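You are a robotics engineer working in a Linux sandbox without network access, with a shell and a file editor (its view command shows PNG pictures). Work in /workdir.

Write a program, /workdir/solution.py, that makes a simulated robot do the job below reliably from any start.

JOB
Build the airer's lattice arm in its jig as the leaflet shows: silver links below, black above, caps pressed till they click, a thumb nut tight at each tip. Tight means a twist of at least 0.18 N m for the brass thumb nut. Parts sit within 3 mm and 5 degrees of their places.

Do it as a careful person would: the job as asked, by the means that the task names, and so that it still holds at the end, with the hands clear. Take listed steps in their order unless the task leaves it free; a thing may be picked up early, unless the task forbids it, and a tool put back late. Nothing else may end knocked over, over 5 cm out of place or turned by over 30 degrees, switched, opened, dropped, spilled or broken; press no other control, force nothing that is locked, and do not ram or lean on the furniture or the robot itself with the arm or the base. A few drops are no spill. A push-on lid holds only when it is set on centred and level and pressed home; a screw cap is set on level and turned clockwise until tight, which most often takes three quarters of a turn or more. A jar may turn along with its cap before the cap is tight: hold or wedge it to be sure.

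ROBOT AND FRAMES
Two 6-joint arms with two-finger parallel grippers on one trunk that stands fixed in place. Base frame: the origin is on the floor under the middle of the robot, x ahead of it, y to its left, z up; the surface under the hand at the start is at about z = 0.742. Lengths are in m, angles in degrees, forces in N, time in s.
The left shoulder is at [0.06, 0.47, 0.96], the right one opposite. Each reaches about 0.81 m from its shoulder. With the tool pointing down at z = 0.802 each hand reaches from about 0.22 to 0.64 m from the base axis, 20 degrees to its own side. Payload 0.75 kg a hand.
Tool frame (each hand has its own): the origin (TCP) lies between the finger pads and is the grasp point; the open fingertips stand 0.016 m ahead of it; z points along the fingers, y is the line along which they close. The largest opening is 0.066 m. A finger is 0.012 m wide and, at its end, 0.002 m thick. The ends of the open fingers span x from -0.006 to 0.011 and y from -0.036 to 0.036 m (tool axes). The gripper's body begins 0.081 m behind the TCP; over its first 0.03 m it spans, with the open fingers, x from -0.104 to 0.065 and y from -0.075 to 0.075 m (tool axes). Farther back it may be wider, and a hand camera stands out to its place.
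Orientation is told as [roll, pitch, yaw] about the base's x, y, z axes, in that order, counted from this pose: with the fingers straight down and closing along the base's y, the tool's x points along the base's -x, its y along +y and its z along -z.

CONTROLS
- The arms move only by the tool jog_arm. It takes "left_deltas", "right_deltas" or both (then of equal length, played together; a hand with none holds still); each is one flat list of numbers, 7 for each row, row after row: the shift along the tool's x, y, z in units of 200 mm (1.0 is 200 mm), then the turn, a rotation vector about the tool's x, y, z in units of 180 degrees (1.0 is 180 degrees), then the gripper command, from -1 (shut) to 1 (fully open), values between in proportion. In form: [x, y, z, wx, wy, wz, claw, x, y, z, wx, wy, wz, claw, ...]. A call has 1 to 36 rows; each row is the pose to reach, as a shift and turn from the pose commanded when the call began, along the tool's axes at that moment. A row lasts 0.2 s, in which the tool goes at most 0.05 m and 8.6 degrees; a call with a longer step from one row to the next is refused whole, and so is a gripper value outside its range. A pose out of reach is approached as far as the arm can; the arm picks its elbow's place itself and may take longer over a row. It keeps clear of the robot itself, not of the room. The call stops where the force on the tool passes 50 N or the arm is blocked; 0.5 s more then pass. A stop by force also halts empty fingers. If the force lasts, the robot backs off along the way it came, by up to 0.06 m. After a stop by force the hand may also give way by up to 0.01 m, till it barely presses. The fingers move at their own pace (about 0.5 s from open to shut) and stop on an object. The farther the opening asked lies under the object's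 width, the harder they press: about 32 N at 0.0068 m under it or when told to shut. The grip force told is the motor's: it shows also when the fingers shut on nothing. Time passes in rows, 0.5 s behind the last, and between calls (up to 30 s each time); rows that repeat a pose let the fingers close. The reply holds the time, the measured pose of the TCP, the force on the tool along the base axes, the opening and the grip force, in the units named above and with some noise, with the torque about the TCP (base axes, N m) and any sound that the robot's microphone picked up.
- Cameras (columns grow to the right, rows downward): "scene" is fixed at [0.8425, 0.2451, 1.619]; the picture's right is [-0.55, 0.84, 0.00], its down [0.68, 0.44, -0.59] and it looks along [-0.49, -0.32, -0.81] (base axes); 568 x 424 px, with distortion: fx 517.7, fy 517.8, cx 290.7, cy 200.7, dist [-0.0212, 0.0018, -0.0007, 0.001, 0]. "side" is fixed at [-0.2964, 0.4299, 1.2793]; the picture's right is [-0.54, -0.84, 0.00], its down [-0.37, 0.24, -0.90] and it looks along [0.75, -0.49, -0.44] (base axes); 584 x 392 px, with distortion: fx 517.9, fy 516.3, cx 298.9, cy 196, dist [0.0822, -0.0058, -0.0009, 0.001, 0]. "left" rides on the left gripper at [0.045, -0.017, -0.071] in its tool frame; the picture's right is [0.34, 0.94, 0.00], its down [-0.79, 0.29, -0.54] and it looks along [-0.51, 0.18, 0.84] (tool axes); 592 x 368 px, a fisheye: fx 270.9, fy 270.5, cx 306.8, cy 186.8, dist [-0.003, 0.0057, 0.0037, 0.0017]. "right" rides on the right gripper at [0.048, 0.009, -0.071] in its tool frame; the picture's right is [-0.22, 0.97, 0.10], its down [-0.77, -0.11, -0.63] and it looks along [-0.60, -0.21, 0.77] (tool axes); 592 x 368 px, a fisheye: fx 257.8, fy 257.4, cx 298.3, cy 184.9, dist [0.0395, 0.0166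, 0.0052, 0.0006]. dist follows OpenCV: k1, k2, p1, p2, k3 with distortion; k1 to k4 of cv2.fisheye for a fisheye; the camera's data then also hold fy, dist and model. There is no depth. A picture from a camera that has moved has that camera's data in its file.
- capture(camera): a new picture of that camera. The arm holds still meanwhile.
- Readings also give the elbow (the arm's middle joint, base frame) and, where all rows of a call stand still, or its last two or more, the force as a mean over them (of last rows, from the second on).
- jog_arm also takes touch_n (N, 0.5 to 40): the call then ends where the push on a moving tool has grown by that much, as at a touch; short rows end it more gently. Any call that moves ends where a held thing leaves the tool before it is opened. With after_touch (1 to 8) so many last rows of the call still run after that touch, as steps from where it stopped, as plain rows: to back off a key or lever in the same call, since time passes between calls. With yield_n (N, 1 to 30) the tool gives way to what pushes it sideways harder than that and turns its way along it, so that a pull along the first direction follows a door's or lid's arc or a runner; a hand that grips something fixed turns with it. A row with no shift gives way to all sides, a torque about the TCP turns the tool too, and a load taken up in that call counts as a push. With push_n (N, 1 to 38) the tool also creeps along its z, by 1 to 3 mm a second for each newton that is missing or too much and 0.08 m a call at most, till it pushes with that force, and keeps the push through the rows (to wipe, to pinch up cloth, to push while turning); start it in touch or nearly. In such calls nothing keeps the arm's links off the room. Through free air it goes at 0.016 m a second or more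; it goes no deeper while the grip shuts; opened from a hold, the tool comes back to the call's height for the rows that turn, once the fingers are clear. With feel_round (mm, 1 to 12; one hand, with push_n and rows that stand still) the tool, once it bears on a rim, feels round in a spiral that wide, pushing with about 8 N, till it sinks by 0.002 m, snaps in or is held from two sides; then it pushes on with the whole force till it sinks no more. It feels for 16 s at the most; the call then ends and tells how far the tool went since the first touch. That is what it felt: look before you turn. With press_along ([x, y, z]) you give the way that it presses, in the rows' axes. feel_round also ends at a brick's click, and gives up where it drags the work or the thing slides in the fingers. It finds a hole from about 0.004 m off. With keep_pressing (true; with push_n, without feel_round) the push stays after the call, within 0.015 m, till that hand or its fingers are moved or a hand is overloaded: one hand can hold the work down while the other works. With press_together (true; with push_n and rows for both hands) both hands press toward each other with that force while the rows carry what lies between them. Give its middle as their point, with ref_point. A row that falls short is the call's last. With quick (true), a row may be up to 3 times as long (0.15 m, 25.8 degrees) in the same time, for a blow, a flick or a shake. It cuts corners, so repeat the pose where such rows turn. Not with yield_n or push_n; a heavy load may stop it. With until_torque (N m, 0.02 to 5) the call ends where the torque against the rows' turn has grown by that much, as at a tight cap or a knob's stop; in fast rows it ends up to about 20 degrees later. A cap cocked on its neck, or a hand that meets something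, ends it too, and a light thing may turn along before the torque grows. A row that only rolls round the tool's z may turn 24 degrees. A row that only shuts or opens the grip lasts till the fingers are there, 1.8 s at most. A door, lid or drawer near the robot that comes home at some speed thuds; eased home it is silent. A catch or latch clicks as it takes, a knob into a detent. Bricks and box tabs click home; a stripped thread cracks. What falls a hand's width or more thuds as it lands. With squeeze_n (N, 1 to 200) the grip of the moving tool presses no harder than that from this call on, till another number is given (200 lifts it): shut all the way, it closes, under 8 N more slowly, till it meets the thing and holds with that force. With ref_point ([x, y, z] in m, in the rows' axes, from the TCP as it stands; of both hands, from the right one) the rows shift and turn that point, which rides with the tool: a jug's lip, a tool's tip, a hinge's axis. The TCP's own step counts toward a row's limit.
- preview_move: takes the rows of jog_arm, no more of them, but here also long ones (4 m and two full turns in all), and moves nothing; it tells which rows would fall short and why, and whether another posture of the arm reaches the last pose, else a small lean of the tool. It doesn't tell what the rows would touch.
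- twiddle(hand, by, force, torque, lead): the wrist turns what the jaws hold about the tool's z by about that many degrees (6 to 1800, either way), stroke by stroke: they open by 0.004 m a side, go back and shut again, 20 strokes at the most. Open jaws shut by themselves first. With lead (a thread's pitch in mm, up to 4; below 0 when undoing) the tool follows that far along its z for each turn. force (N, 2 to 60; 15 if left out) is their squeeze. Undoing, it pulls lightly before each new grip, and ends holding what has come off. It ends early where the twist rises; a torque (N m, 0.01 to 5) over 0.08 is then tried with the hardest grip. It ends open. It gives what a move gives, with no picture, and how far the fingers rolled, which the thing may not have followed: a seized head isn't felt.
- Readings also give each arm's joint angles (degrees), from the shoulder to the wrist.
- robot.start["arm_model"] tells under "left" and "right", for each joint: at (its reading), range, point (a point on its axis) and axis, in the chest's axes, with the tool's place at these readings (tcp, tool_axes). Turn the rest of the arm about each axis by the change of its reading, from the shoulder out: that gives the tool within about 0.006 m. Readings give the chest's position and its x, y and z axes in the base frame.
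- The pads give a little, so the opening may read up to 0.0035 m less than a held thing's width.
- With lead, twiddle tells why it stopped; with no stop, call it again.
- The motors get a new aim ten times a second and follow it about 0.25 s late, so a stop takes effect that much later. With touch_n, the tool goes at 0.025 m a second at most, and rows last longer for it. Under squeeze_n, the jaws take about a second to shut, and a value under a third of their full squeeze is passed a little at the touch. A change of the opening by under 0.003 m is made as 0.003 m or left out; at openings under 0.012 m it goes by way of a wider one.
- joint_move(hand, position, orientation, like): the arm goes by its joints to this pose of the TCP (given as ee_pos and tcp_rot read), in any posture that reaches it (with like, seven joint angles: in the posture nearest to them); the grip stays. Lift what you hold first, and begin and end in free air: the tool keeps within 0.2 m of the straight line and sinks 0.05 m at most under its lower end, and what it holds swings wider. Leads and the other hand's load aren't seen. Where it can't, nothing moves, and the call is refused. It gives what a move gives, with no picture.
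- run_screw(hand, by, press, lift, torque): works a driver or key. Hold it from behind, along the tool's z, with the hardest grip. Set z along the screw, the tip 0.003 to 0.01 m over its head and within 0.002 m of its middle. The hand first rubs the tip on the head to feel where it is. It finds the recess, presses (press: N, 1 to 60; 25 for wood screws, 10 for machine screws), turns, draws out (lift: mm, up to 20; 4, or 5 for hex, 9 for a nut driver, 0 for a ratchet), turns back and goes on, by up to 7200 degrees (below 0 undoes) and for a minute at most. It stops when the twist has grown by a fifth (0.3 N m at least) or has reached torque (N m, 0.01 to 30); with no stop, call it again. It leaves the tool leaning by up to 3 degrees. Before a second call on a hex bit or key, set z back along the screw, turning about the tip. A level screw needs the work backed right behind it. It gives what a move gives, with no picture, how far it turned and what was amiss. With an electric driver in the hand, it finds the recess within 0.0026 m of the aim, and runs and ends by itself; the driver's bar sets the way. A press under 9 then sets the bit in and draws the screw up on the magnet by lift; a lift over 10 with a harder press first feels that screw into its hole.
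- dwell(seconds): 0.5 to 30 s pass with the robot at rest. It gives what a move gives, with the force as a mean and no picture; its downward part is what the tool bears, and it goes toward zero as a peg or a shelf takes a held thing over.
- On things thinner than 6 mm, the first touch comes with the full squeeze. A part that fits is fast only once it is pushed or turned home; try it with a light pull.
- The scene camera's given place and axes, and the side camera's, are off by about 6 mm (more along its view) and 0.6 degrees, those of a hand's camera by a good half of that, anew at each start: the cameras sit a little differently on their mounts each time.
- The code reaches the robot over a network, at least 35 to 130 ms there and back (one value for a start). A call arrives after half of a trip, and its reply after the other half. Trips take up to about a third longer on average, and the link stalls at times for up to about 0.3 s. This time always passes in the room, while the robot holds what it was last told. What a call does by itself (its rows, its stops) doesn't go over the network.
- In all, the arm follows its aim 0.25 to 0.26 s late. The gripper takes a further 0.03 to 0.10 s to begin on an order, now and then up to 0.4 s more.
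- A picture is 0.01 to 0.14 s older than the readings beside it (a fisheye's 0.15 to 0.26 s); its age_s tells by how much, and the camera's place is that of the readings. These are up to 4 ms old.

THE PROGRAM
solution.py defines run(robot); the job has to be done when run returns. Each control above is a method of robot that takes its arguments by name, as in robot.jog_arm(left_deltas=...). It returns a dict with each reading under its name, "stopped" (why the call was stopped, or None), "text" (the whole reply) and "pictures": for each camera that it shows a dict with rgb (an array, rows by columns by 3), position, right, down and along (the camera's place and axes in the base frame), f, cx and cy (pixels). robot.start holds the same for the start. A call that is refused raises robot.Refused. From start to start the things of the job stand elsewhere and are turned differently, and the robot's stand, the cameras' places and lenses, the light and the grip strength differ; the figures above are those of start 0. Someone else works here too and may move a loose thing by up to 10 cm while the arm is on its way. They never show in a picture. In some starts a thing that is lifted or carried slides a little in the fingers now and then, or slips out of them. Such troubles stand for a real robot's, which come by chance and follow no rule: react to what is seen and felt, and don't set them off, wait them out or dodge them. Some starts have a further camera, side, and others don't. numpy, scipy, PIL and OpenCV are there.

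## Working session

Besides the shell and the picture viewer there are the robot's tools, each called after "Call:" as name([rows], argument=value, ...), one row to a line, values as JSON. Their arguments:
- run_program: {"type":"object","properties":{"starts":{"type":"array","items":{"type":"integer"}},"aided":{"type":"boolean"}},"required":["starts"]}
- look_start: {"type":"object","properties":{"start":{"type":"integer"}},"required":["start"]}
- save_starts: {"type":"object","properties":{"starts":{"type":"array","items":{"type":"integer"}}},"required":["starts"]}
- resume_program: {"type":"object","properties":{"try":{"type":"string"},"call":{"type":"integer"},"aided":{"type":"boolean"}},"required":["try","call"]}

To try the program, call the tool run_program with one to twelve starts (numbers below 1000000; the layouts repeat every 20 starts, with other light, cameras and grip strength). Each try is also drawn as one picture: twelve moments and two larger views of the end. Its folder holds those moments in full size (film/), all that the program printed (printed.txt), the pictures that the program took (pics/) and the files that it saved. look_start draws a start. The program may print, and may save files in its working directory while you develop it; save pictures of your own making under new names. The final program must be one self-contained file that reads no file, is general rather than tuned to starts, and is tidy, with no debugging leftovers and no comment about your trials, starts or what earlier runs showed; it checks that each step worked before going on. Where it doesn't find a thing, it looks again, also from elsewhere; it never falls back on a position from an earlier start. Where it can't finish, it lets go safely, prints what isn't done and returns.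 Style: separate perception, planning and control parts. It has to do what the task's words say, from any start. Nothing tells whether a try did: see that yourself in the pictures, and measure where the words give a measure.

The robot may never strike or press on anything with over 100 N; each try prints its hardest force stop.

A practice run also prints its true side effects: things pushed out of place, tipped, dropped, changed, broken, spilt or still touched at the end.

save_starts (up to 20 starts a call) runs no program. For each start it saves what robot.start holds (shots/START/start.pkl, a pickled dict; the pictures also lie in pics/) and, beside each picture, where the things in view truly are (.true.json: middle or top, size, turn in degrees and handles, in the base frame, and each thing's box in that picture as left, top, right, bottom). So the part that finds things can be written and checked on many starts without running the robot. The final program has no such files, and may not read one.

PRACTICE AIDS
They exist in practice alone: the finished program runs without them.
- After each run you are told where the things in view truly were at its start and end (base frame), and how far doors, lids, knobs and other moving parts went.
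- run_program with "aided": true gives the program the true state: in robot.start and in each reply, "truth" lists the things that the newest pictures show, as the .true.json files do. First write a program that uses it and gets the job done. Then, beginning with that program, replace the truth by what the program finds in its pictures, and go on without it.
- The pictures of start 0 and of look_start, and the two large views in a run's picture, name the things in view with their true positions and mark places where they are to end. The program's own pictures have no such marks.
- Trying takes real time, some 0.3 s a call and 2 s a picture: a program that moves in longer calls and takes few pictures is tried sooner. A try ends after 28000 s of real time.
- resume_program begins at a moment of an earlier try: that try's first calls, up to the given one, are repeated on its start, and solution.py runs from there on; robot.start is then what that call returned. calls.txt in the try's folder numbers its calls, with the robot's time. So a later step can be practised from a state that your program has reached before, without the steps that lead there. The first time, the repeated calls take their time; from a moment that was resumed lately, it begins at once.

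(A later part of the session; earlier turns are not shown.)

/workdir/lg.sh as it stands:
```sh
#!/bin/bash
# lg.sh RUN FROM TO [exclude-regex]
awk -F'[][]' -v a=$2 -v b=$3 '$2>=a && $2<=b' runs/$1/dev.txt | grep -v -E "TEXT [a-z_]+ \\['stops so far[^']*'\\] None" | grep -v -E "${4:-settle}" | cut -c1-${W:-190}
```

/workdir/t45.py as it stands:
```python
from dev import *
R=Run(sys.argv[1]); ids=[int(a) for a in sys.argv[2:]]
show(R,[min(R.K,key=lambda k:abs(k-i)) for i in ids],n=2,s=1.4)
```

Call:
run_program(starts=[1,2,3,4,5,6,7,8])

```text
start 1: the program ran to its end; ended at 1957 s after 1586 calls; force stops 0; side effects: none; picture: runs/030_start1/film.png
truly, at the start (base frame, m): long silver link middle [0.532, 0.322, 0.78], turned 112.0 degrees; long silver link middle [0.472, 0.326, 0.78], turned 109.0 degrees; short silver link middle [0.403, 0.317, 0.781], turned -90.0 degrees; short silver link middle [0.372, 0.309, 0.781], turned 94.0 degrees; long black link middle [0.554, -0.282, 0.775], turned -99.0 degrees; long black link middle [0.512, -0.288, 0.775], turned -103.0 degrees; short black link middle [0.462, -0.286, 0.775], turned -91.0 degrees; short black link middle [0.415, -0.288, 0.775], turned 119.0 degrees; red pivot cap middle [0.326, 0.091, 0.754], turned 100.0 degrees; red pivot cap middle [0.374, 0.059, 0.765], turned 123.0 degrees; red pivot cap middle [0.368, -0.047, 0.765], turned -152.0 degrees; red pivot cap middle [0.361, -0.086, 0.765], turned -93.0 degrees; red pivot cap middle [0.409, 0.129, 0.765], turned -113.0 degrees; red pivot cap middle [0.377, 0.024, 0.765], turned -8.0 degrees; brass thumb nut middle [0.356, 0.228, 0.765], turned 35.0 degrees; red pivot cap middle [0.414, -0.021, 0.765], turned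 94.0 degrees
truly, at the end (base frame, m): long silver link middle [0.519, -0.041, 0.786], turned 134.0 degrees; long silver link middle [0.432, 0.32, 0.771], turned 106.0 degrees; short silver link middle [0.401, 0.317, 0.781], turned -80.0 degrees; short silver link middle [0.372, 0.309, 0.781], turned 94.0 degrees; long black link middle [0.554, -0.282, 0.775], turned -99.0 degrees; long black link middle [0.512, -0.289, 0.775], turned -103.0 degrees; short black link middle [0.463, -0.286, 0.775], turned -91.0 degrees; short black link middle [0.415, -0.288, 0.775], turned 119.0 degrees; red pivot cap middle [0.326, 0.091, 0.754], turned 100.0 degrees; red pivot cap middle [0.374, 0.059, 0.765], turned 123.0 degrees; red pivot cap middle [0.368, -0.048, 0.765], turned -152.0 degrees; red pivot cap middle [0.361, -0.086, 0.765], turned -93.0 degrees; red pivot cap middle [0.409, 0.129, 0.765], turned -113.0 degrees; red pivot cap middle [0.377, 0.023, 0.765], turned -8.0 degrees; brass thumb nut middle [0.357, 0.227, 0.765], turned 35.0 degrees; red pivot cap middle [0.414, -0.022, 0.765], turned 94.0 degrees
98 the left hand was stopped: stopped in row 7 (left hand): the held thing left the tool; the commanded pose is now the measured one
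234 the long silver link did not go down in its place
388 the long silver link did not go down in its place
547 the long silver link did not go down in its place
678 the long silver link did not go down in its place
824 the long silver link did not go down in its place
960 the long silver link did not go down in its place
1115 the long silver link did not go down in its place
1165 the left hand was stopped: stopped in row 6 (left hand): the held thing left the tool; the commanded pose is now the measured one
1303 the long silver link did not go down in its place
1437 the long silver link did not go down in its place
1573 the long silver link did not go down in its place
Stopped: the long silver link did not go down in its place.
Not fitted: 1 x long silver link, 2 x short silver link, 2 x long black link, 2 x short black link.

start 2: the program ran to its end; ended at 1838 s after 846 calls; force stops 0; side effects: none; picture: runs/030_start2/film.png
truly, at the start (base frame, m): long silver link middle [0.468, 0.298, 0.781], turned 96.0 degrees; long silver link middle [0.418, 0.304, 0.781], turned 102.0 degrees; short silver link middle [0.377, 0.279, 0.782], turned -87.0 degrees; short silver link middle [0.328, 0.292, 0.782], turned -81.0 degrees; long black link middle [0.531, -0.292, 0.776], turned 97.0 degrees; long black link middle [0.482, -0.3, 0.776], turned -79.0 degrees; short black link middle [0.442, -0.3, 0.776], turned -73.0 degrees; short black link middle [0.386, -0.313, 0.776], turned -72.0 degrees; red pivot cap middle [0.281, 0.11, 0.754], turned 18.0 degrees; red pivot cap middle [0.327, -0.014, 0.766], turned 125.0 degrees; red pivot cap middle [0.304, -0.075, 0.754], turned -56.0 degrees; red pivot cap middle [0.312, -0.146,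 0.754], turned -21.0 degrees; red pivot cap middle [0.331, 0.072, 0.766], turned 74.0 degrees; red pivot cap middle [0.351, -0.001, 0.766], turned 75.0 degrees; brass thumb nut middle [0.3, 0.191, 0.766], turned -30.0 degrees; red pivot cap middle [0.345, -0.036, 0.766], turned -73.0 degrees
truly, at the end (base frame, m): long silver link middle [0.484, -0.059, 0.787], turned 136.0 degrees; long silver link middle [0.471, 0.059, 0.787], turned 136.0 degrees; short silver link middle [0.469, -0.15, 0.789], turned 136.0 degrees; short silver link middle [0.351, 0.088, 0.773], turned 95.0 degrees; long black link middle [0.531, -0.292, 0.776], turned 97.0 degrees; long black link middle [0.482, -0.3, 0.776], turned -79.0 degrees; short black link middle [0.442, -0.3, 0.776], turned -73.0 degrees; short black link middle [0.386, -0.313, 0.776], turned -71.0 degrees; red pivot cap middle [0.281, 0.11, 0.754], turned 18.0 degrees; red pivot cap middle [0.327, -0.014, 0.766], turned 125.0 degrees; red pivot cap middle [0.304, -0.075, 0.754], turned -56.0 degrees; red pivot cap middle [0.312, -0.146, 0.754], turned -21.0 degrees; red pivot cap middle [0.331, 0.072, 0.766], turned 74.0 degrees; red pivot cap middle [0.351, -0.001, 0.766], turned 75.0 degrees; brass thumb nut middle [0.3, 0.191, 0.766], turned -30.0 degrees; red pivot cap middle [0.345, -0.036, 0.766], turned -73.0 degrees
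58 injected drop
59 the long silver link slipped out of the fingers
150 the short silver link does not lie as it was seen
163 the short silver link does not lie as it was seen
205 the short silver link does not lie as it was seen
407 no short silver link was found within reach
446 no short silver link was found within reach
485 no short silver link was found within reach
526 no short silver link was found within reach
565 no short silver link was found within reach
604 no short silver link was found within reach
641 no short silver link was found within reach
682 no short silver link was found within reach
721 no short silver link was found within reach
762 no short silver link was found within reach
799 no short silver link was found within reach
841 no short silver link was found within reach
Stopped: no short silver link was found within reach.
Not fitted: 1 x short silver link, 2 x long black link, 2 x short black link.

start 3: the program ran to its end; ended at 562 s after 317 calls; force stops 0; side effects: none; picture: runs/030_start3/film.png
truly, at the start (base frame, m): long silver link middle [0.525, 0.284, 0.769], turned 94.0 degrees; long silver link middle [0.479, 0.279, 0.769], turned 81.0 degrees; short silver link middle [0.434, 0.291, 0.77], turned 74.0 degrees; short silver link middle [0.366, 0.298, 0.77], turned -96.0 degrees; long black link middle [0.456, -0.334, 0.764], turned 67.0 degrees; long black link middle [0.403, -0.324, 0.764], turned 86.0 degrees; short black link middle [0.35, -0.321, 0.764], turned -76.0 degrees; short black link middle [0.309, -0.314, 0.764], turned -95.0 degrees; red pivot cap middle [0.32, 0.077, 0.755], turned -86.0 degrees; red pivot cap middle [0.296, 0.017, 0.755], turned -150.0 degrees; red pivot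 cap middle [0.291, -0.036, 0.755], turned 9.0 degrees; red pivot cap middle [0.261, -0.189, 0.744], turned 98.0 degrees; red pivot cap middle [0.38, 0.086, 0.755], turned 101.0 degrees; red pivot cap middle [0.351, 0.059, 0.755], turned -11.0 degrees; brass thumb nut middle [0.353, 0.128, 0.755], turned -86.0 degrees; red pivot cap middle [0.348, -0.094, 0.755], turned -150.0 degrees
truly, at the end (base frame, m): long silver link middle [0.454, -0.077, 0.774], turned 125.0 degrees; long silver link middle [0.464, 0.033, 0.774], turned 124.0 degrees; short silver link middle [0.422, -0.156, 0.776], turned 124.0 degrees; short silver link middle [0.33, -0.049, 0.756], turned -137.0 degrees; long black link middle [0.456, -0.334, 0.764], turned 67.0 degrees; long black link middle [0.403, -0.324, 0.764], turned 86.0 degrees; short black link middle [0.35, -0.321, 0.764], turned -76.0 degrees; short black link middle [0.309, -0.314, 0.764], turned -95.0 degrees; red pivot cap middle [0.32, 0.077, 0.755], turned -86.0 degrees; red pivot cap middle [0.296, 0.017, 0.755], turned -150.0 degrees; red pivot cap middle [0.291, -0.036, 0.755], turned 9.0 degrees; red pivot cap middle [0.261, -0.189, 0.744], turned 98.0 degrees; red pivot cap middle [0.38, 0.086, 0.755], turned 101.0 degrees; red pivot cap middle [0.351, 0.059, 0.755], turned -11.0 degrees; brass thumb nut middle [0.353, 0.128, 0.755], turned -86.0 degrees; red pivot cap middle [0.348, -0.094, 0.755], turned -150.0 degrees
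167 injected drop
168 the short silver link slipped out of the fingers
246 no short silver link was found within reach
252 no short silver link was found within reach
258 no short silver link was found within reach
264 no short silver link was found within reach
270 no short silver link was found within reach
276 no short silver link was found within reach
282 no short silver link was found within reach
288 no short silver link was found within reach
294 no short silver link was found within reach
300 no short silver link was found within reach
306 no short silver link was found within reach
312 no short silver link was found within reach
Stopped: no short silver link was found within reach.
Not fitted: 1 x short silver link, 2 x long black link, 2 x short black link.

start 4: the program ran to its end; ended at 700 s after 429 calls; force stops 0; side effects: none; picture: runs/030_start4/film.png
truly, at the start (base frame, m): long silver link middle [0.495, 0.276, 0.763], turned 111.0 degrees; long silver link middle [0.442, 0.289, 0.763], turned 102.0 degrees; short silver link middle [0.372, 0.281, 0.764], turned 96.0 degrees; short silver link middle [0.328, 0.273, 0.764], turned -104.0 degrees; long black link middle [0.528, -0.353, 0.758], turned -90.0 degrees; long black link middle [0.478, -0.355, 0.758], turned -92.0 degrees; short black link middle [0.43, -0.356, 0.758], turned -103.0 degrees; short black link middle [0.384, -0.359, 0.758], turned -108.0 degrees; red pivot cap middle [0.316, 0.102, 0.748], turned 18.0 degrees; red pivot cap middle [0.328, -0.033, 0.748], turned 159.0 degrees; red pivot cap middle [0.34, -0.076, 0.748], turned -8.0 degrees; red pivot cap middle [0.315, -0.181, 0.737], turned 113.0 degrees; red pivot cap middle [0.35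, 0.088, 0.748], turned 104.0 degrees; red pivot cap middle [0.377, -0.035, 0.748], turned 83.0 degrees; brass thumb nut middle [0.354, 0.155, 0.748], turned -38.0 degrees; red pivot cap middle [0.371, -0.077, 0.748], turned -50.0 degrees
truly, at the end (base frame, m): long silver link middle [0.481, 0.021, 0.769], turned 134.0 degrees; long silver link middle [0.489, -0.095, 0.769], turned 134.0 degrees; short silver link middle [0.47, -0.183, 0.77], turned 134.0 degrees; short silver link middle [0.499, 0.109, 0.77], turned -46.0 degrees; long black link middle [0.481, 0.02, 0.769], turned -126.0 degrees; long black link middle [0.489, -0.094, 0.769], turned -127.0 degrees; short black link middle [0.451, 0.106, 0.769], turned -126.0 degrees; short black link middle [0.52, -0.179, 0.769], turned -127.0 degrees; red pivot cap middle [0.316, 0.102, 0.748], turned 18.0 degrees; red pivot cap middle [0.328, -0.033, 0.748], turned 159.0 degrees; red pivot cap middle [0.34, -0.076, 0.748], turned -8.0 degrees; red pivot cap middle [0.315, -0.181, 0.737], turned 113.0 degrees; red pivot cap middle [0.35, 0.088, 0.748], turned 104.0 degrees; red pivot cap middle [0.377, -0.035, 0.748], turned 83.0 degrees; brass thumb nut middle [0.354, 0.155, 0.748], turned -38.0 degrees; red pivot cap middle [0.371, -0.077, 0.748], turned -50.0 degrees
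208 the short silver link does not lie as it was seen
The lattice arm is built: 8 links seated, 8 caps clicked, 2 thumb nuts tight.

start 5: the program ran to its end; ended at 811 s after 535 calls; force stops 0; side effects: none; picture: runs/030_start5/film.png
truly, at the start (base frame, m): long silver link middle [0.546, 0.312, 0.778], turned -102.0 degrees; long silver link middle [0.495, 0.325, 0.778], turned -117.0 degrees; short silver link middle [0.457, 0.327, 0.779], turned 63.0 degrees; short silver link middle [0.415, 0.327, 0.779], turned -112.0 degrees; long black link middle [0.503, -0.286, 0.773], turned -95.0 degrees; long black link middle [0.456, -0.287, 0.773], turned 86.0 degrees; short black link middle [0.412, -0.284, 0.773], turned 89.0 degrees; short black link middle [0.361, -0.276, 0.773], turned 90.0 degrees; red pivot cap middle [0.361, 0.101, 0.763], turned 120.0 degrees; red pivot cap middle [0.371, 0.058, 0.763], turned 75.0 degrees; red pivot cap middle [0.387, 0.023, 0.763], turned -26.0 degrees; red pivot cap middle [0.344, -0.112, 0.763], turned -137.0 degrees; red pivot cap middle [0.421, 0.112, 0.763], turned -164.0 degrees; red pivot cap middle [0.421, 0.062, 0.763], turned -31.0 degrees; brass thumb nut middle [0.418, 0.247, 0.763], turned -160.0 degrees; red pivot cap middle [0.409, -0.018, 0.763], turned -2.0 degrees
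truly, at the end (base frame, m): long silver link middle [0.503, -0.039, 0.783], turned -55.0 degrees; long silver link middle [0.512, 0.072, 0.783], turned 125.0 degrees; short silver link middle [0.542, 0.153, 0.784], turned -55.0 degrees; short silver link middle [0.472, -0.12, 0.784], turned 125.0 degrees; long black link middle [0.511, 0.072, 0.783], turned -135.0 degrees; long black link middle [0.503, -0.039, 0.783], turned 45.0 degrees; short black link middle [0.519, -0.124, 0.783], turned 45.0 degrees; short black link middle [0.495, 0.156, 0.783], turned -135.0 degrees; red pivot cap middle [0.361, 0.101, 0.763], turned 120.0 degrees; red pivot cap middle [0.371, 0.058, 0.763], turned 75.0 degrees; red pivot cap middle [0.387, 0.023, 0.763], turned -26.0 degrees; red pivot cap middle [0.344, -0.112, 0.763], turned -137.0 degrees; red pivot cap middle [0.421, 0.112, 0.763], turned -164.0 degrees; red pivot cap middle [0.421, 0.062, 0.763], turned -31.0 degrees; brass thumb nut middle [0.418, 0.247, 0.763], turned -160.0 degrees; red pivot cap middle [0.409, -0.018, 0.763], turned -2.0 degrees
215 injected drop
216 the short silver link slipped out of the fingers
The lattice arm is built: 8 links seated, 8 caps clicked, 2 thumb nuts tight.

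start 6: the program ran to its end; ended at 661 s after 427 calls; force stops 0; side effects: none; picture: runs/030_start6/film.png
truly, at the start (base frame, m): long silver link middle [0.464, 0.304, 0.772], turned 97.0 degrees; long silver link middle [0.393, 0.316, 0.772], turned 87.0 degrees; short silver link middle [0.358, 0.304, 0.773], turned -84.0 degrees; short silver link middle [0.321, 0.304, 0.773], turned 107.0 degrees; long black link middle [0.522, -0.313, 0.767], turned -76.0 degrees; long black link middle [0.471, -0.322, 0.767], turned -87.0 degrees; short black link middle [0.425, -0.329, 0.767], turned 107.0 degrees; short black link middle [0.378, -0.334, 0.767], turned -62.0 degrees; red pivot cap middle [0.268, 0.105, 0.747], turned -19.0 degrees; red pivot cap middle [0.282, -0.027, 0.747], turned -178.0 degrees; red pivot cap middle [0.329, -0.074, 0.758], turned -12.0 degrees; red pivot cap middle [0.339, -0.107, 0.758], turned -48.0 degrees; red pivot cap middle [0.34, 0.07, 0.758], turned -55.0 degrees; red pivot cap middle [0.327, -0.005, 0.758], turned -153.0 degrees; brass thumb nut middle [0.304, 0.158, 0.758], turned 4.0 degrees; red pivot cap middle [0.365, -0.06, 0.758], turned -50.0 degrees
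truly, at the end (base frame, m): long silver link middle [0.456, 0.051, 0.777], turned 136.0 degrees; long silver link middle [0.468, -0.057, 0.777], turned 136.0 degrees; short silver link middle [0.455, -0.141, 0.779], turned 136.0 degrees; short silver link middle [0.47, 0.134, 0.779], turned -43.0 degrees; long black link middle [0.469, -0.057, 0.778], turned -124.0 degrees; long black link middle [0.456, 0.051, 0.778], turned -124.0 degrees; short black link middle [0.425, 0.13, 0.778], turned 56.0 degrees; short black link middle [0.501, -0.135, 0.778], turned 57.0 degrees; red pivot cap middle [0.268, 0.105, 0.747], turned -19.0 degrees; red pivot cap middle [0.282, -0.027, 0.747], turned -178.0 degrees; red pivot cap middle [0.329, -0.074, 0.758], turned -12.0 degrees; red pivot cap middle [0.339, -0.107, 0.758], turned -48.0 degrees; red pivot cap middle [0.34, 0.07, 0.758], turned -55.0 degrees; red pivot cap middle [0.327, -0.005, 0.758], turned -153.0 degrees; brass thumb nut middle [0.304, 0.158, 0.758], turned 4.0 degrees; red pivot cap middle [0.365, -0.06, 0.758], turned -50.0 degrees
The lattice arm is built: 8 links seated, 8 caps clicked, 2 thumb nuts tight.

start 7: the program ran to its end; ended at 1689 s after 787 calls; force stops 0; side effects: none; picture: runs/030_start7/film.png
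truly, at the start (base frame, m): long silver link middle [0.504, 0.37, 0.767], turned 83.0 degrees; long silver link middle [0.451, 0.37, 0.767], turned 90.0 degrees; short silver link middle [0.393, 0.353, 0.768], turned 100.0 degrees; short silver link middle [0.35, 0.36, 0.768], turned 90.0 degrees; long black link middle [0.493, -0.236, 0.761], turned -84.0 degrees; long black link middle [0.445, -0.232, 0.761], turned -85.0 degrees; short black link middle [0.398, -0.229, 0.761], turned -60.0 degrees; short black link middle [0.353, -0.235, 0.761], turned 112.0 degrees; red pivot cap middle [0.298, 0.218, 0.741], turned -132.0 degrees; red pivot cap middle [0.313, 0.139, 0.752], turned -145.0 degrees; red pivot cap middle [0.295, 0.051, 0.741], turned -78.0 degrees; red pivot cap middle [0.347, -0.096, 0.752], turned -20.0 degrees; red pivot cap middle [0.363, 0.226, 0.752], turned -175.0 degrees; red pivot cap middle [0.375, 0.127, 0.752], turned -29.0 degrees; brass thumb nut middle [0.322, 0.255, 0.752], turned -117.0 degrees; red pivot cap middle [0.35, 0.014, 0.752], turned 111.0 degrees
truly, at the end (base frame, m): long silver link middle [0.47, 0.124, 0.774], turned 130.0 degrees; long silver link middle [0.47, 0.003, 0.774], turned 130.0 degrees; short silver link middle [0.441, 0.093, 0.762], turned 135.0 degrees; short silver link middle [0.445, -0.087, 0.775], turned 130.0 degrees; long black link middle [0.493, -0.236, 0.761], turned -84.0 degrees; long black link middle [0.445, -0.232, 0.761], turned -85.0 degrees; short black link middle [0.398, -0.229, 0.761], turned -60.0 degrees; short black link middle [0.353, -0.235, 0.761], turned 112.0 degrees; red pivot cap middle [0.298, 0.218, 0.741], turned -132.0 degrees; red pivot cap middle [0.313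, 0.139, 0.752], turned -145.0 degrees; red pivot cap middle [0.295, 0.051, 0.741], turned -78.0 degrees; red pivot cap middle [0.347, -0.096, 0.752], turned -20.0 degrees; red pivot cap middle [0.363, 0.226, 0.752], turned -175.0 degrees; red pivot cap middle [0.375, 0.127, 0.752], turned -29.0 degrees; brass thumb nut middle [0.323, 0.255, 0.752], turned -117.0 degrees; red pivot cap middle [0.35, 0.014, 0.752], turned 111.0 degrees
52 injected drop
53 the long silver link slipped out of the fingers
162 injected drop
163 the short silver link slipped out of the fingers
217 the short silver link does not lie as it was seen
336 no short silver link was found within reach
375 no short silver link was found within reach
418 no short silver link was found within reach
457 no short silver link was found within reach
500 no short silver link was found within reach
539 no short silver link was found within reach
582 no short silver link was found within reach
621 no short silver link was found within reach
664 no short silver link was found within reach
701 no short silver link was found within reach
742 no short silver link was found within reach
782 no short silver link was found within reach
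Stopped: no short silver link was found within reach.
Not fitted: 1 x short silver link, 2 x long black link, 2 x short black link.

start 8: the program ran to its end; ended at 1044 s after 657 calls; force stops 0; side effects: none; picture: runs/030_start8/film.png
truly, at the start (base frame, m): long silver link middle [0.471, 0.304, 0.772], turned 103.0 degrees; long silver link middle [0.42, 0.285, 0.772], turned 100.0 degrees; short silver link middle [0.371, 0.279, 0.773], turned 90.0 degrees; short silver link middle [0.339, 0.282, 0.773], turned -89.0 degrees; long black link middle [0.549, -0.29, 0.767], turned -86.0 degrees; long black link middle [0.499, -0.3, 0.767], turned 90.0 degrees; short black link middle [0.448, -0.308, 0.767], turned 72.0 degrees; short black link middle [0.394, -0.315, 0.767], turned -107.0 degrees; red pivot cap middle [0.295, 0.044, 0.747], turned -154.0 degrees; red pivot cap middle [0.307, 0.008, 0.747], turned -4.0 degrees; red pivot cap middle [0.381, -0.072, 0.758], turned 160.0 degrees; red pivot cap middle [0.31, -0.067, 0.747], turned -173.0 degrees; red pivot cap middle [0.382, 0.08, 0.758], turned -177.0 degrees; red pivot cap middle [0.367, -0.013, 0.758], turned 110.0 degrees; brass thumb nut middle [0.313, 0.115, 0.758], turned 48.0 degrees; red pivot cap middle [0.363, -0.049, 0.758], turned 124.0 degrees
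truly, at the end (base frame, m): long silver link middle [0.494, -0.058, 0.778], turned 137.0 degrees; long silver link middle [0.481, 0.052, 0.778], turned 137.0 degrees; short silver link middle [0.481, -0.144, 0.779], turned 137.0 degrees; short silver link middle [0.495, 0.137, 0.779], turned -43.0 degrees; long black link middle [0.482, 0.052, 0.779], turned -124.0 degrees; long black link middle [0.495, -0.058, 0.779], turned 57.0 degrees; short black link middle [0.528, -0.138, 0.779], turned 57.0 degrees; short black link middle [0.449, 0.131, 0.779], turned 56.0 degrees; red pivot cap middle [0.295, 0.044, 0.747], turned -154.0 degrees; red pivot cap middle [0.307, 0.008, 0.747], turned -4.0 degrees; red pivot cap middle [0.381, -0.072, 0.758], turned 160.0 degrees; red pivot cap middle [0.31, -0.067, 0.747], turned -173.0 degrees; red pivot cap middle [0.353, 0.092, 0.758], turned -128.0 degrees; red pivot cap middle [0.367, -0.013, 0.758], turned 110.0 degrees; brass thumb nut middle [0.313, 0.115, 0.758], turned 48.0 degrees; red pivot cap middle [0.363, -0.049, 0.758], turned 124.0 degrees
45 injected drop
46 the long silver link slipped out of the fingers
261 injected drop
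262 the short silver link slipped out of the fingers
381 the right hand was stopped: stopped in row 7 (right hand): the held thing left the tool; the commanded pose is now the measured one
490 injected drop
491 the short black link slipped out of the fingers
The lattice arm is built: 8 links seated, 8 caps clicked, 2 thumb nuts tight.
```

```bash
cd /workdir; ./lg.sh 030_start1 30 560 'settle|sink|wind|press|NUT|lead' | cut -c1-200
```

```text
[31] look right True 313 0.93 [-0.08 -0.02  0.03] [-0.01 -0.01  0.01]
[31] follow cap (-182.0 86.0 -6.4 y0.0 t0.0) 0.56
[34] look left True 243 0.93 [ 0.32 -0.03  0.03] [ 0.07  0.07 -0.03]
[37] look right True 146 0.78 [ 0.1  0.1 -0.2] [ 0.09  0.11 -0.04]
[40] look left True 124 0.97 [-0.16  0.08 -0.17] [ 0.02  0.03 -0.04]
[40] identify cap [(108, 0.87, '(-181.9 87.0 -18.5 y-4.5 t3.3)'), (108, 0.87, '(-181.9 87.0 -18.5 y-4.5 t3.3)'), (110, 0.88, '(-182.2 86.5 -18.4 y-4.5 t0.0)')]
[40]   colour 0.99 (-182.2 86.5 -18.4 y-4.5 t0.0)
[40] SNAP 0
[40] === PLAN long silver link left 2.9 lean 25 [-42.25   0.    13.4 ] True (39.5 302.1 6.9 y-72.4 t0.0) (0.0 -58.3 13.9 y-50.0 t0.0)
[42] look left True 74 0.76 [ 0.06  0.05 -0.07] [-0.    0.    0.04]
[42] confirm long silver link 137 0.87 [ 0.27 -0.04 -0.28] [0.2  0.03 0.01] [ 0.   -0.   -0.06] 0.91
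[45] look left False 74 0.76 [ 0. -0. -0.] [ 0. -0.  0.]
[45] confirm long silver link 122 0.79 [-0.21  0.01  0.2 ] [ 0.22 -0.23  0.01] [ 0.   -0.   -0.15] 0.91
[49] shut 15.0 16.2 [ 0.28  0.42 -0.16]
[51] look left False 74 0.76 [ 0. -0.  0.] [0. 0. 0.]
[51] track 55 0.73 [ 0.3  -0.3   0.01] | slid 54 0.73 [ 0.91 -0.22 -1.63] [-0.03  0.67 -0.22] 
[55] look left True 147 0.97 [ 0.08 -0.52 -0.15] [-0.07  0.05 -0.08]
[55] track 58 0.76 [ 0.02 -0.06  0.01] | slid 41 0.52 [ 2.13 -0.11 -1.47] [-0.02 -0.03 -0.1 ] 
[76] left -0.1 entry 4.5
[81] look left True 181 0.99 [-0.01 -0.11 -0.18] [-0.01  0.02 -0.01]
[84] look right True 264 1.0 [-0.24  0.01 -0.08] [-0.03  0.02  0.02]
[84] SEATED (313, 0.92, array([ 0.25, -0.35,  0.06]), array([-0.15,  0.25,  0.06])) (315, 0.92, array([ 0.27, -0.35,  0.04]), array([0.01, 0.01, 0.05]))
[84] SNAP 1
[84] === PLAN long silver link left 0.4 lean 5 [-38.06   0.    13.01] True (-20.2 310.8 7.0 y-75.3 t0.0) (0.0 58.3 13.9 y-50.0 t0.0)
[87] look left True 176 0.78 [-0.08  0.03 -0.13] [ 0.01  0.02 -0.  ]
[87] confirm long silver link 161 0.94 [ 0.11 -0.23  0.32] [ 0.15 -0.17  0.  ] [-0.   -0.    0.04] 0.91
[91] look left True 57 0.75 [-0.03 -0.02 -0.02] [-0.  0.  0.]
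[91] confirm long silver link 168 0.94 [-0.16  0.14  0.18] [ 0.03 -0.03  0.  ] [0.   0.   0.04] 0.86
[95] shut 15.0 16.2 [ 0.18 -0.38  0.03]
[97] look left False 57 0.75 [ 0. -0. -0.] [-0. -0. -0.]
[97] track 97 0.97 [-0.22 -0.14 -0.  ] | slid 97 0.98 [-0.3   0.16  0.16] [ 0.   -0.5  -0.01] 
[98] TEXT jog_arm ['stopped in row 7 (left hand): the held thing left the tool; the commanded pose is now the measured one'] stopped in row 7 (left hand): the held thing left the tool; the c
[98] !!! TROUBLE the left hand was stopped: stopped in row 7 (left hand): the held thing left the tool; the commanded pose is now the measured one
[105] look left False 57 0.75 [ 0.  0. -0.] [ 0.  0. -0.]
[105] follow long silver link (-48.0 318.0 7.3 y99.0 t0.0) 0.37
[107] look left True 70 0.96 [-0.06 -0.06 -0.04] [ 0.01  0.01 -0.02]
[110] look left True 126 0.86 [-0.08 -0.08  0.06] [ 0.01  0.03 -0.05]
[110] identify long silver link [(305, 0.91, '(-48.3 315.0 9.6 y99.0 t0.4)'), (305, 0.91, '(-48.3 315.0 9.6 y99.0 t0.4)'), (303, 0.91, '(-48.3 315.0 9.7 y99.1 t0.1)')]
[110]   colour 0.92 (-48.3 315.0 9.7 y99.1 t0.1)
[110] === PLAN long silver link left 0.4 lean 5 [-38.06   0.    13.01] True (-48.3 315.0 9.7 y-80.9 t0.1) (0.0 58.3 13.9 y-50.0 t0.0)
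[112] look left True 199 0.8 [-0.03  0.03 -0.02] [-0.02  0.    0.01]
[112] confirm long silver link 151 0.88 [ 0.17 -0.17  0.16] [ 0.23 -0.19 -0.  ] [-0.    0.   -0.04] 0.92
[116] look left True 80 0.73 [0.18 0.06 0.03] [-0.02 -0.02  0.05]
[116] confirm long silver link 150 0.84 [-0.13 -0.04  0.08] [ 0.08 -0.16 -0.01] [-0.01  0.   -0.01] 0.91
[119] shut 15.0 16.2 [-0.23 -0.05  0.08]
[121] look left True 41 0.68 [ 0.03  0.09 -0.12] [0.03 0.01 0.02]
[121] track 85 0.86 [-0.28  0.14 -0.01] | slid 86 0.87 [-0.32  0.06  0.72] [ 0.   -0.18  0.06] 
[125] look left True 170 1.0 [ 0.05  0.28 -0.23] [0.01 0.02 0.05]
[125] track 75 0.76 [ 0.03 -0.   -0.  ] | slid 78 0.79 [-0.08  0.02  0.07] [ 0.   -0.72  0.09] 
[145] left 9.2 entry 4.5
[147] look left True 165 1.0 [ 0.04  0.31 -0.17] [0.03 0.02 0.02]
[147] track 82 0.83 [-0.   -0.07 -0.  ] | slid 82 0.82 [-0.08  0.05 -0.06] [ 0.   -0.67  0.1 ] 
[166] left 9.7 entry 4.5
[168] look left True 164 1.0 [-0.05  0.32 -0.16] [0.04 0.02 0.03]
[168] track 76 0.76 [-0.08  0.11 -0.  ] | slid 77 0.79 [-0.11 -0.    0.3 ] [ 0.01 -0.16  0.2 ] 
[188] left 9.2 entry 4.5
[190] look left True 164 1.0 [-0.21  0.2  -0.22] [0.02 0.04 0.  ]
[190] track 80 0.82 [ 0.05 -0.16 -0.  ] | slid 80 0.8 [-0.07  0.03 -0.41] [ 0.   -1.17  0.17] 
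[212] left 8.4 entry 4.5
[214] look left True 164 1.0 [-0.08  0.38  0.04] [0.04 0.   0.01]
[214] track 76 0.78 [ 0.08 -0.17  0.  ] | slid 78 0.78 [-0.05  0.01 -0.53] [ 0.   -0.89  0.08] 
[234] left 8.7 entry 4.5
[234] !!! TROUBLE the long silver link did not go down in its place
[247] look left False 164 1.0 [ 0.  0. -0.] [ 0.  0. -0.]
[247] follow long silver link (-48.0 318.0 7.3 y102.0 t0.0) 0.42
[249] look left True 66 0.97 [-0.08  0.04 -0.09] [ 0.03  0.02 -0.02]
[252] look left True 107 0.83 [-0.07 -0.16  0.08] [ 0.    0.02 -0.02]
[252] identify long silver link [(291, 0.88, '(-49.5 314.8 9.6 y100.0 t0.3)'), (291, 0.88, '(-49.5 314.8 9.6 y100.0 t0.3)'), (291, 0.88, '(-49.5 314.8 9.6 y100.1 t0.2)')]
[252]   colour 0.89 (-49.5 314.8 9.6 y100.1 t0.2)
[252] === PLAN long silver link left 1.8 lean 20 [-41.2    0.    13.49] True (-49.5 314.8 9.6 y-79.9 t0.2) (0.0 58.3 13.9 y-50.0 t0.0)
[254] look left True 179 0.75 [ 0.15  0.05 -0.07] [ 0.01 -0.01  0.06]
[254] confirm long silver link 139 0.86 [0.17 0.13 0.16] [ 0.26 -0.05 -0.  ] [-0.    0.    0.05] 0.94
[259] look left True 83 0.74 [-0.01  0.07 -0.18] [0.02 0.02 0.02]
[259] confirm long silver link 136 0.83 [-0.09  0.19  0.21] [ 0.11  0.02 -0.  ] [-0.    0.    0.03] 0.92
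[268] shut 15.0 16.2 [-0.03 -0.04 -1.35]
[270] look left True 48 0.75 [ 0.07  0.08 -0.14] [0.03 0.01 0.03]
[270] track 61 0.73 [ 0.04  0.33 -0.  ] | slid 62 0.75 [-0.57 -0.02  1.02] [ 0.01 -1.03  0.03] 
[274] look left True 176 0.99 [-0.14  0.19 -0.18] [0.03 0.05 0.  ]
[274] track 57 0.7 [ 0.06  0.   -0.01] | slid 67 0.82 [-0.43  0.28  0.98] [ 0.03 -0.8   0.29] SLID
[295] left 9.3 entry 4.5
[297] look left True 169 0.99 [-0.06  0.35 -0.24] [0.03 0.06 0.02]
[297] track 62 0.76 [ 0.23 -0.15 -0.01] | slid 63 0.76 [-0.13  0.1  -0.08] [ 0.01 -0.7   0.09] 
[319] left 9.2 entry 4.5
[321] look left True 169 0.99 [-0.11  0.18 -0.16] [ 0.04  0.03 -0.03]
[321] track 64 0.76 [-0.17  0.12 -0.01] | slid 58 0.69 [1.51 0.12 0.22] [0.01 0.13 0.1 ] 
[344] left 8.5 entry 4.5
[346] look left True 165 0.99 [-0.13  0.32 -0.13] [ 0.02  0.04 -0.01]
[346] track 65 0.78 [ 0.11 -0.22 -0.  ] | slid 68 0.8 [-0.2   0.07 -0.32] [ 0.01 -0.69  0.07] 
[366] left 9.1 entry 4.5
[368] look left True 170 1.0 [-0.07  0.39 -0.24] [0.05 0.05 0.  ]
[368] track 65 0.79 [-0.08 -0.02 -0.  ] | slid 65 0.79 [-0.14  0.03  0.04] [ 0.   -0.11  0.02] 
[388] left 8.2 entry 4.5
[388] !!! TROUBLE the long silver link did not go down in its place
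[399] look left False 170 1.0 [ 0.  0. -0.] [-0.  0.  0.]
[399] follow long silver link (-50.0 318.0 7.3 y102.0 t0.0) 0.41
[401] look left True 67 0.97 [-0.05 -0.05 -0.03] [ 0.    0.01 -0.02]
[404] look left True 109 0.82 [ 0.01 -0.1  -0.06] [ 0.03  0.01 -0.02]
[404] identify long silver link [(287, 0.87, '(-50.8 315.6 9.7 y100.4 t0.3)'), (287, 0.87, '(-50.8 315.6 9.7 y100.4 t0.3)'), (285, 0.87, '(-50.8 315.5 9.7 y100.4 t0.1)')]
[404]   colour 0.89 (-50.8 315.5 9.7 y100.4 t0.1)
[404] === PLAN long silver link left 2.4 lean 0 [-42.15   0.    12.6 ] True (-50.8 315.5 9.7 y-79.6 t0.1) (0.0 58.3 13.9 y-50.0 t0.0)
[406] look left True 140 0.78 [ 0.    0.05 -0.  ] [ 0.01 -0.01 -0.  ]
[406] confirm long silver link 157 0.9 [ 0.25 -0.22  0.17] [ 0.34 -0.24 -0.  ] [-0.    0.   -0.06] 0.88
[411] look left False 37 0.57 [ 0. -0. -0.] [-0.  0. -0.]
[411] confirm long silver link 152 0.85 [0.03 0.07 0.32] [ 0.43 -0.16 -0.  ] [-0.   -0.   -0.04] 0.9
[421] shut 15.0 16.2 [0.31 0.16 0.5 ]
[423] look left False 37 0.57 [ 0.  0. -0.] [-0.  0.  0.]
[423] track 89 0.88 [-0.27  0.43 -0.01] | slid 86 0.88 [-0.38  0.    1.5 ] [ 0.   -0.11  0.21] 
[427] look left True 170 1.0 [ 0.05  0.18 -0.22] [0.   0.   0.04]
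[427] track 68 0.69 [-0.1   0.55 -0.01] | slid 70 0.69 [-0.18  0.01  1.74] [0.   0.7  0.17] 
[449] left 9.3 entry 4.5
[451] look left True 169 1.0 [0.13 0.21 0.02] [ 0.02 -0.02  0.03]
[451] track 83 0.84 [ 0.18 -0.74  0.01] | slid 80 0.78 [ 0.15 -0.03 -2.48] [-0.   -2.43 -0.12] 
[479] left 9.7 entry 4.5
[481] look left True 166 1.0 [-0.1   0.18 -0.19] [0.01 0.01 0.04]
[481] track 82 0.82 [-0.03 -0.15 -0.  ] | slid 87 0.84 [-0.11 -0.03 -0.59] [ 0.   -0.91  0.17] 
[500] left 9.6 entry 4.5
[502] look left True 166 1.0 [-0.12  0.19 -0.05] [0.01 0.01 0.04]
[502] track 83 0.83 [ 0.01  0.08 -0.  ] | slid 85 0.83 [-0.03  0.13  0.68] [0.   0.19 0.06] 
[524] left 10.0 entry 4.5
[526] look left True 166 1.0 [-0.16  0.12 -0.16] [ 0.01  0.02 -0.  ]
[526] track 76 0.76 [0.01 0.   0.  ] | slid 79 0.77 [-0.   -0.08 -0.25] [-0.  -0.2  0.1] 
[547] left 8.9 entry 4.5
[547] !!! TROUBLE the long silver link did not go down in its place
```

```bash
cd /workdir && python t45.py 030_start1 91 110 116 147
```

```text
(no output)
```

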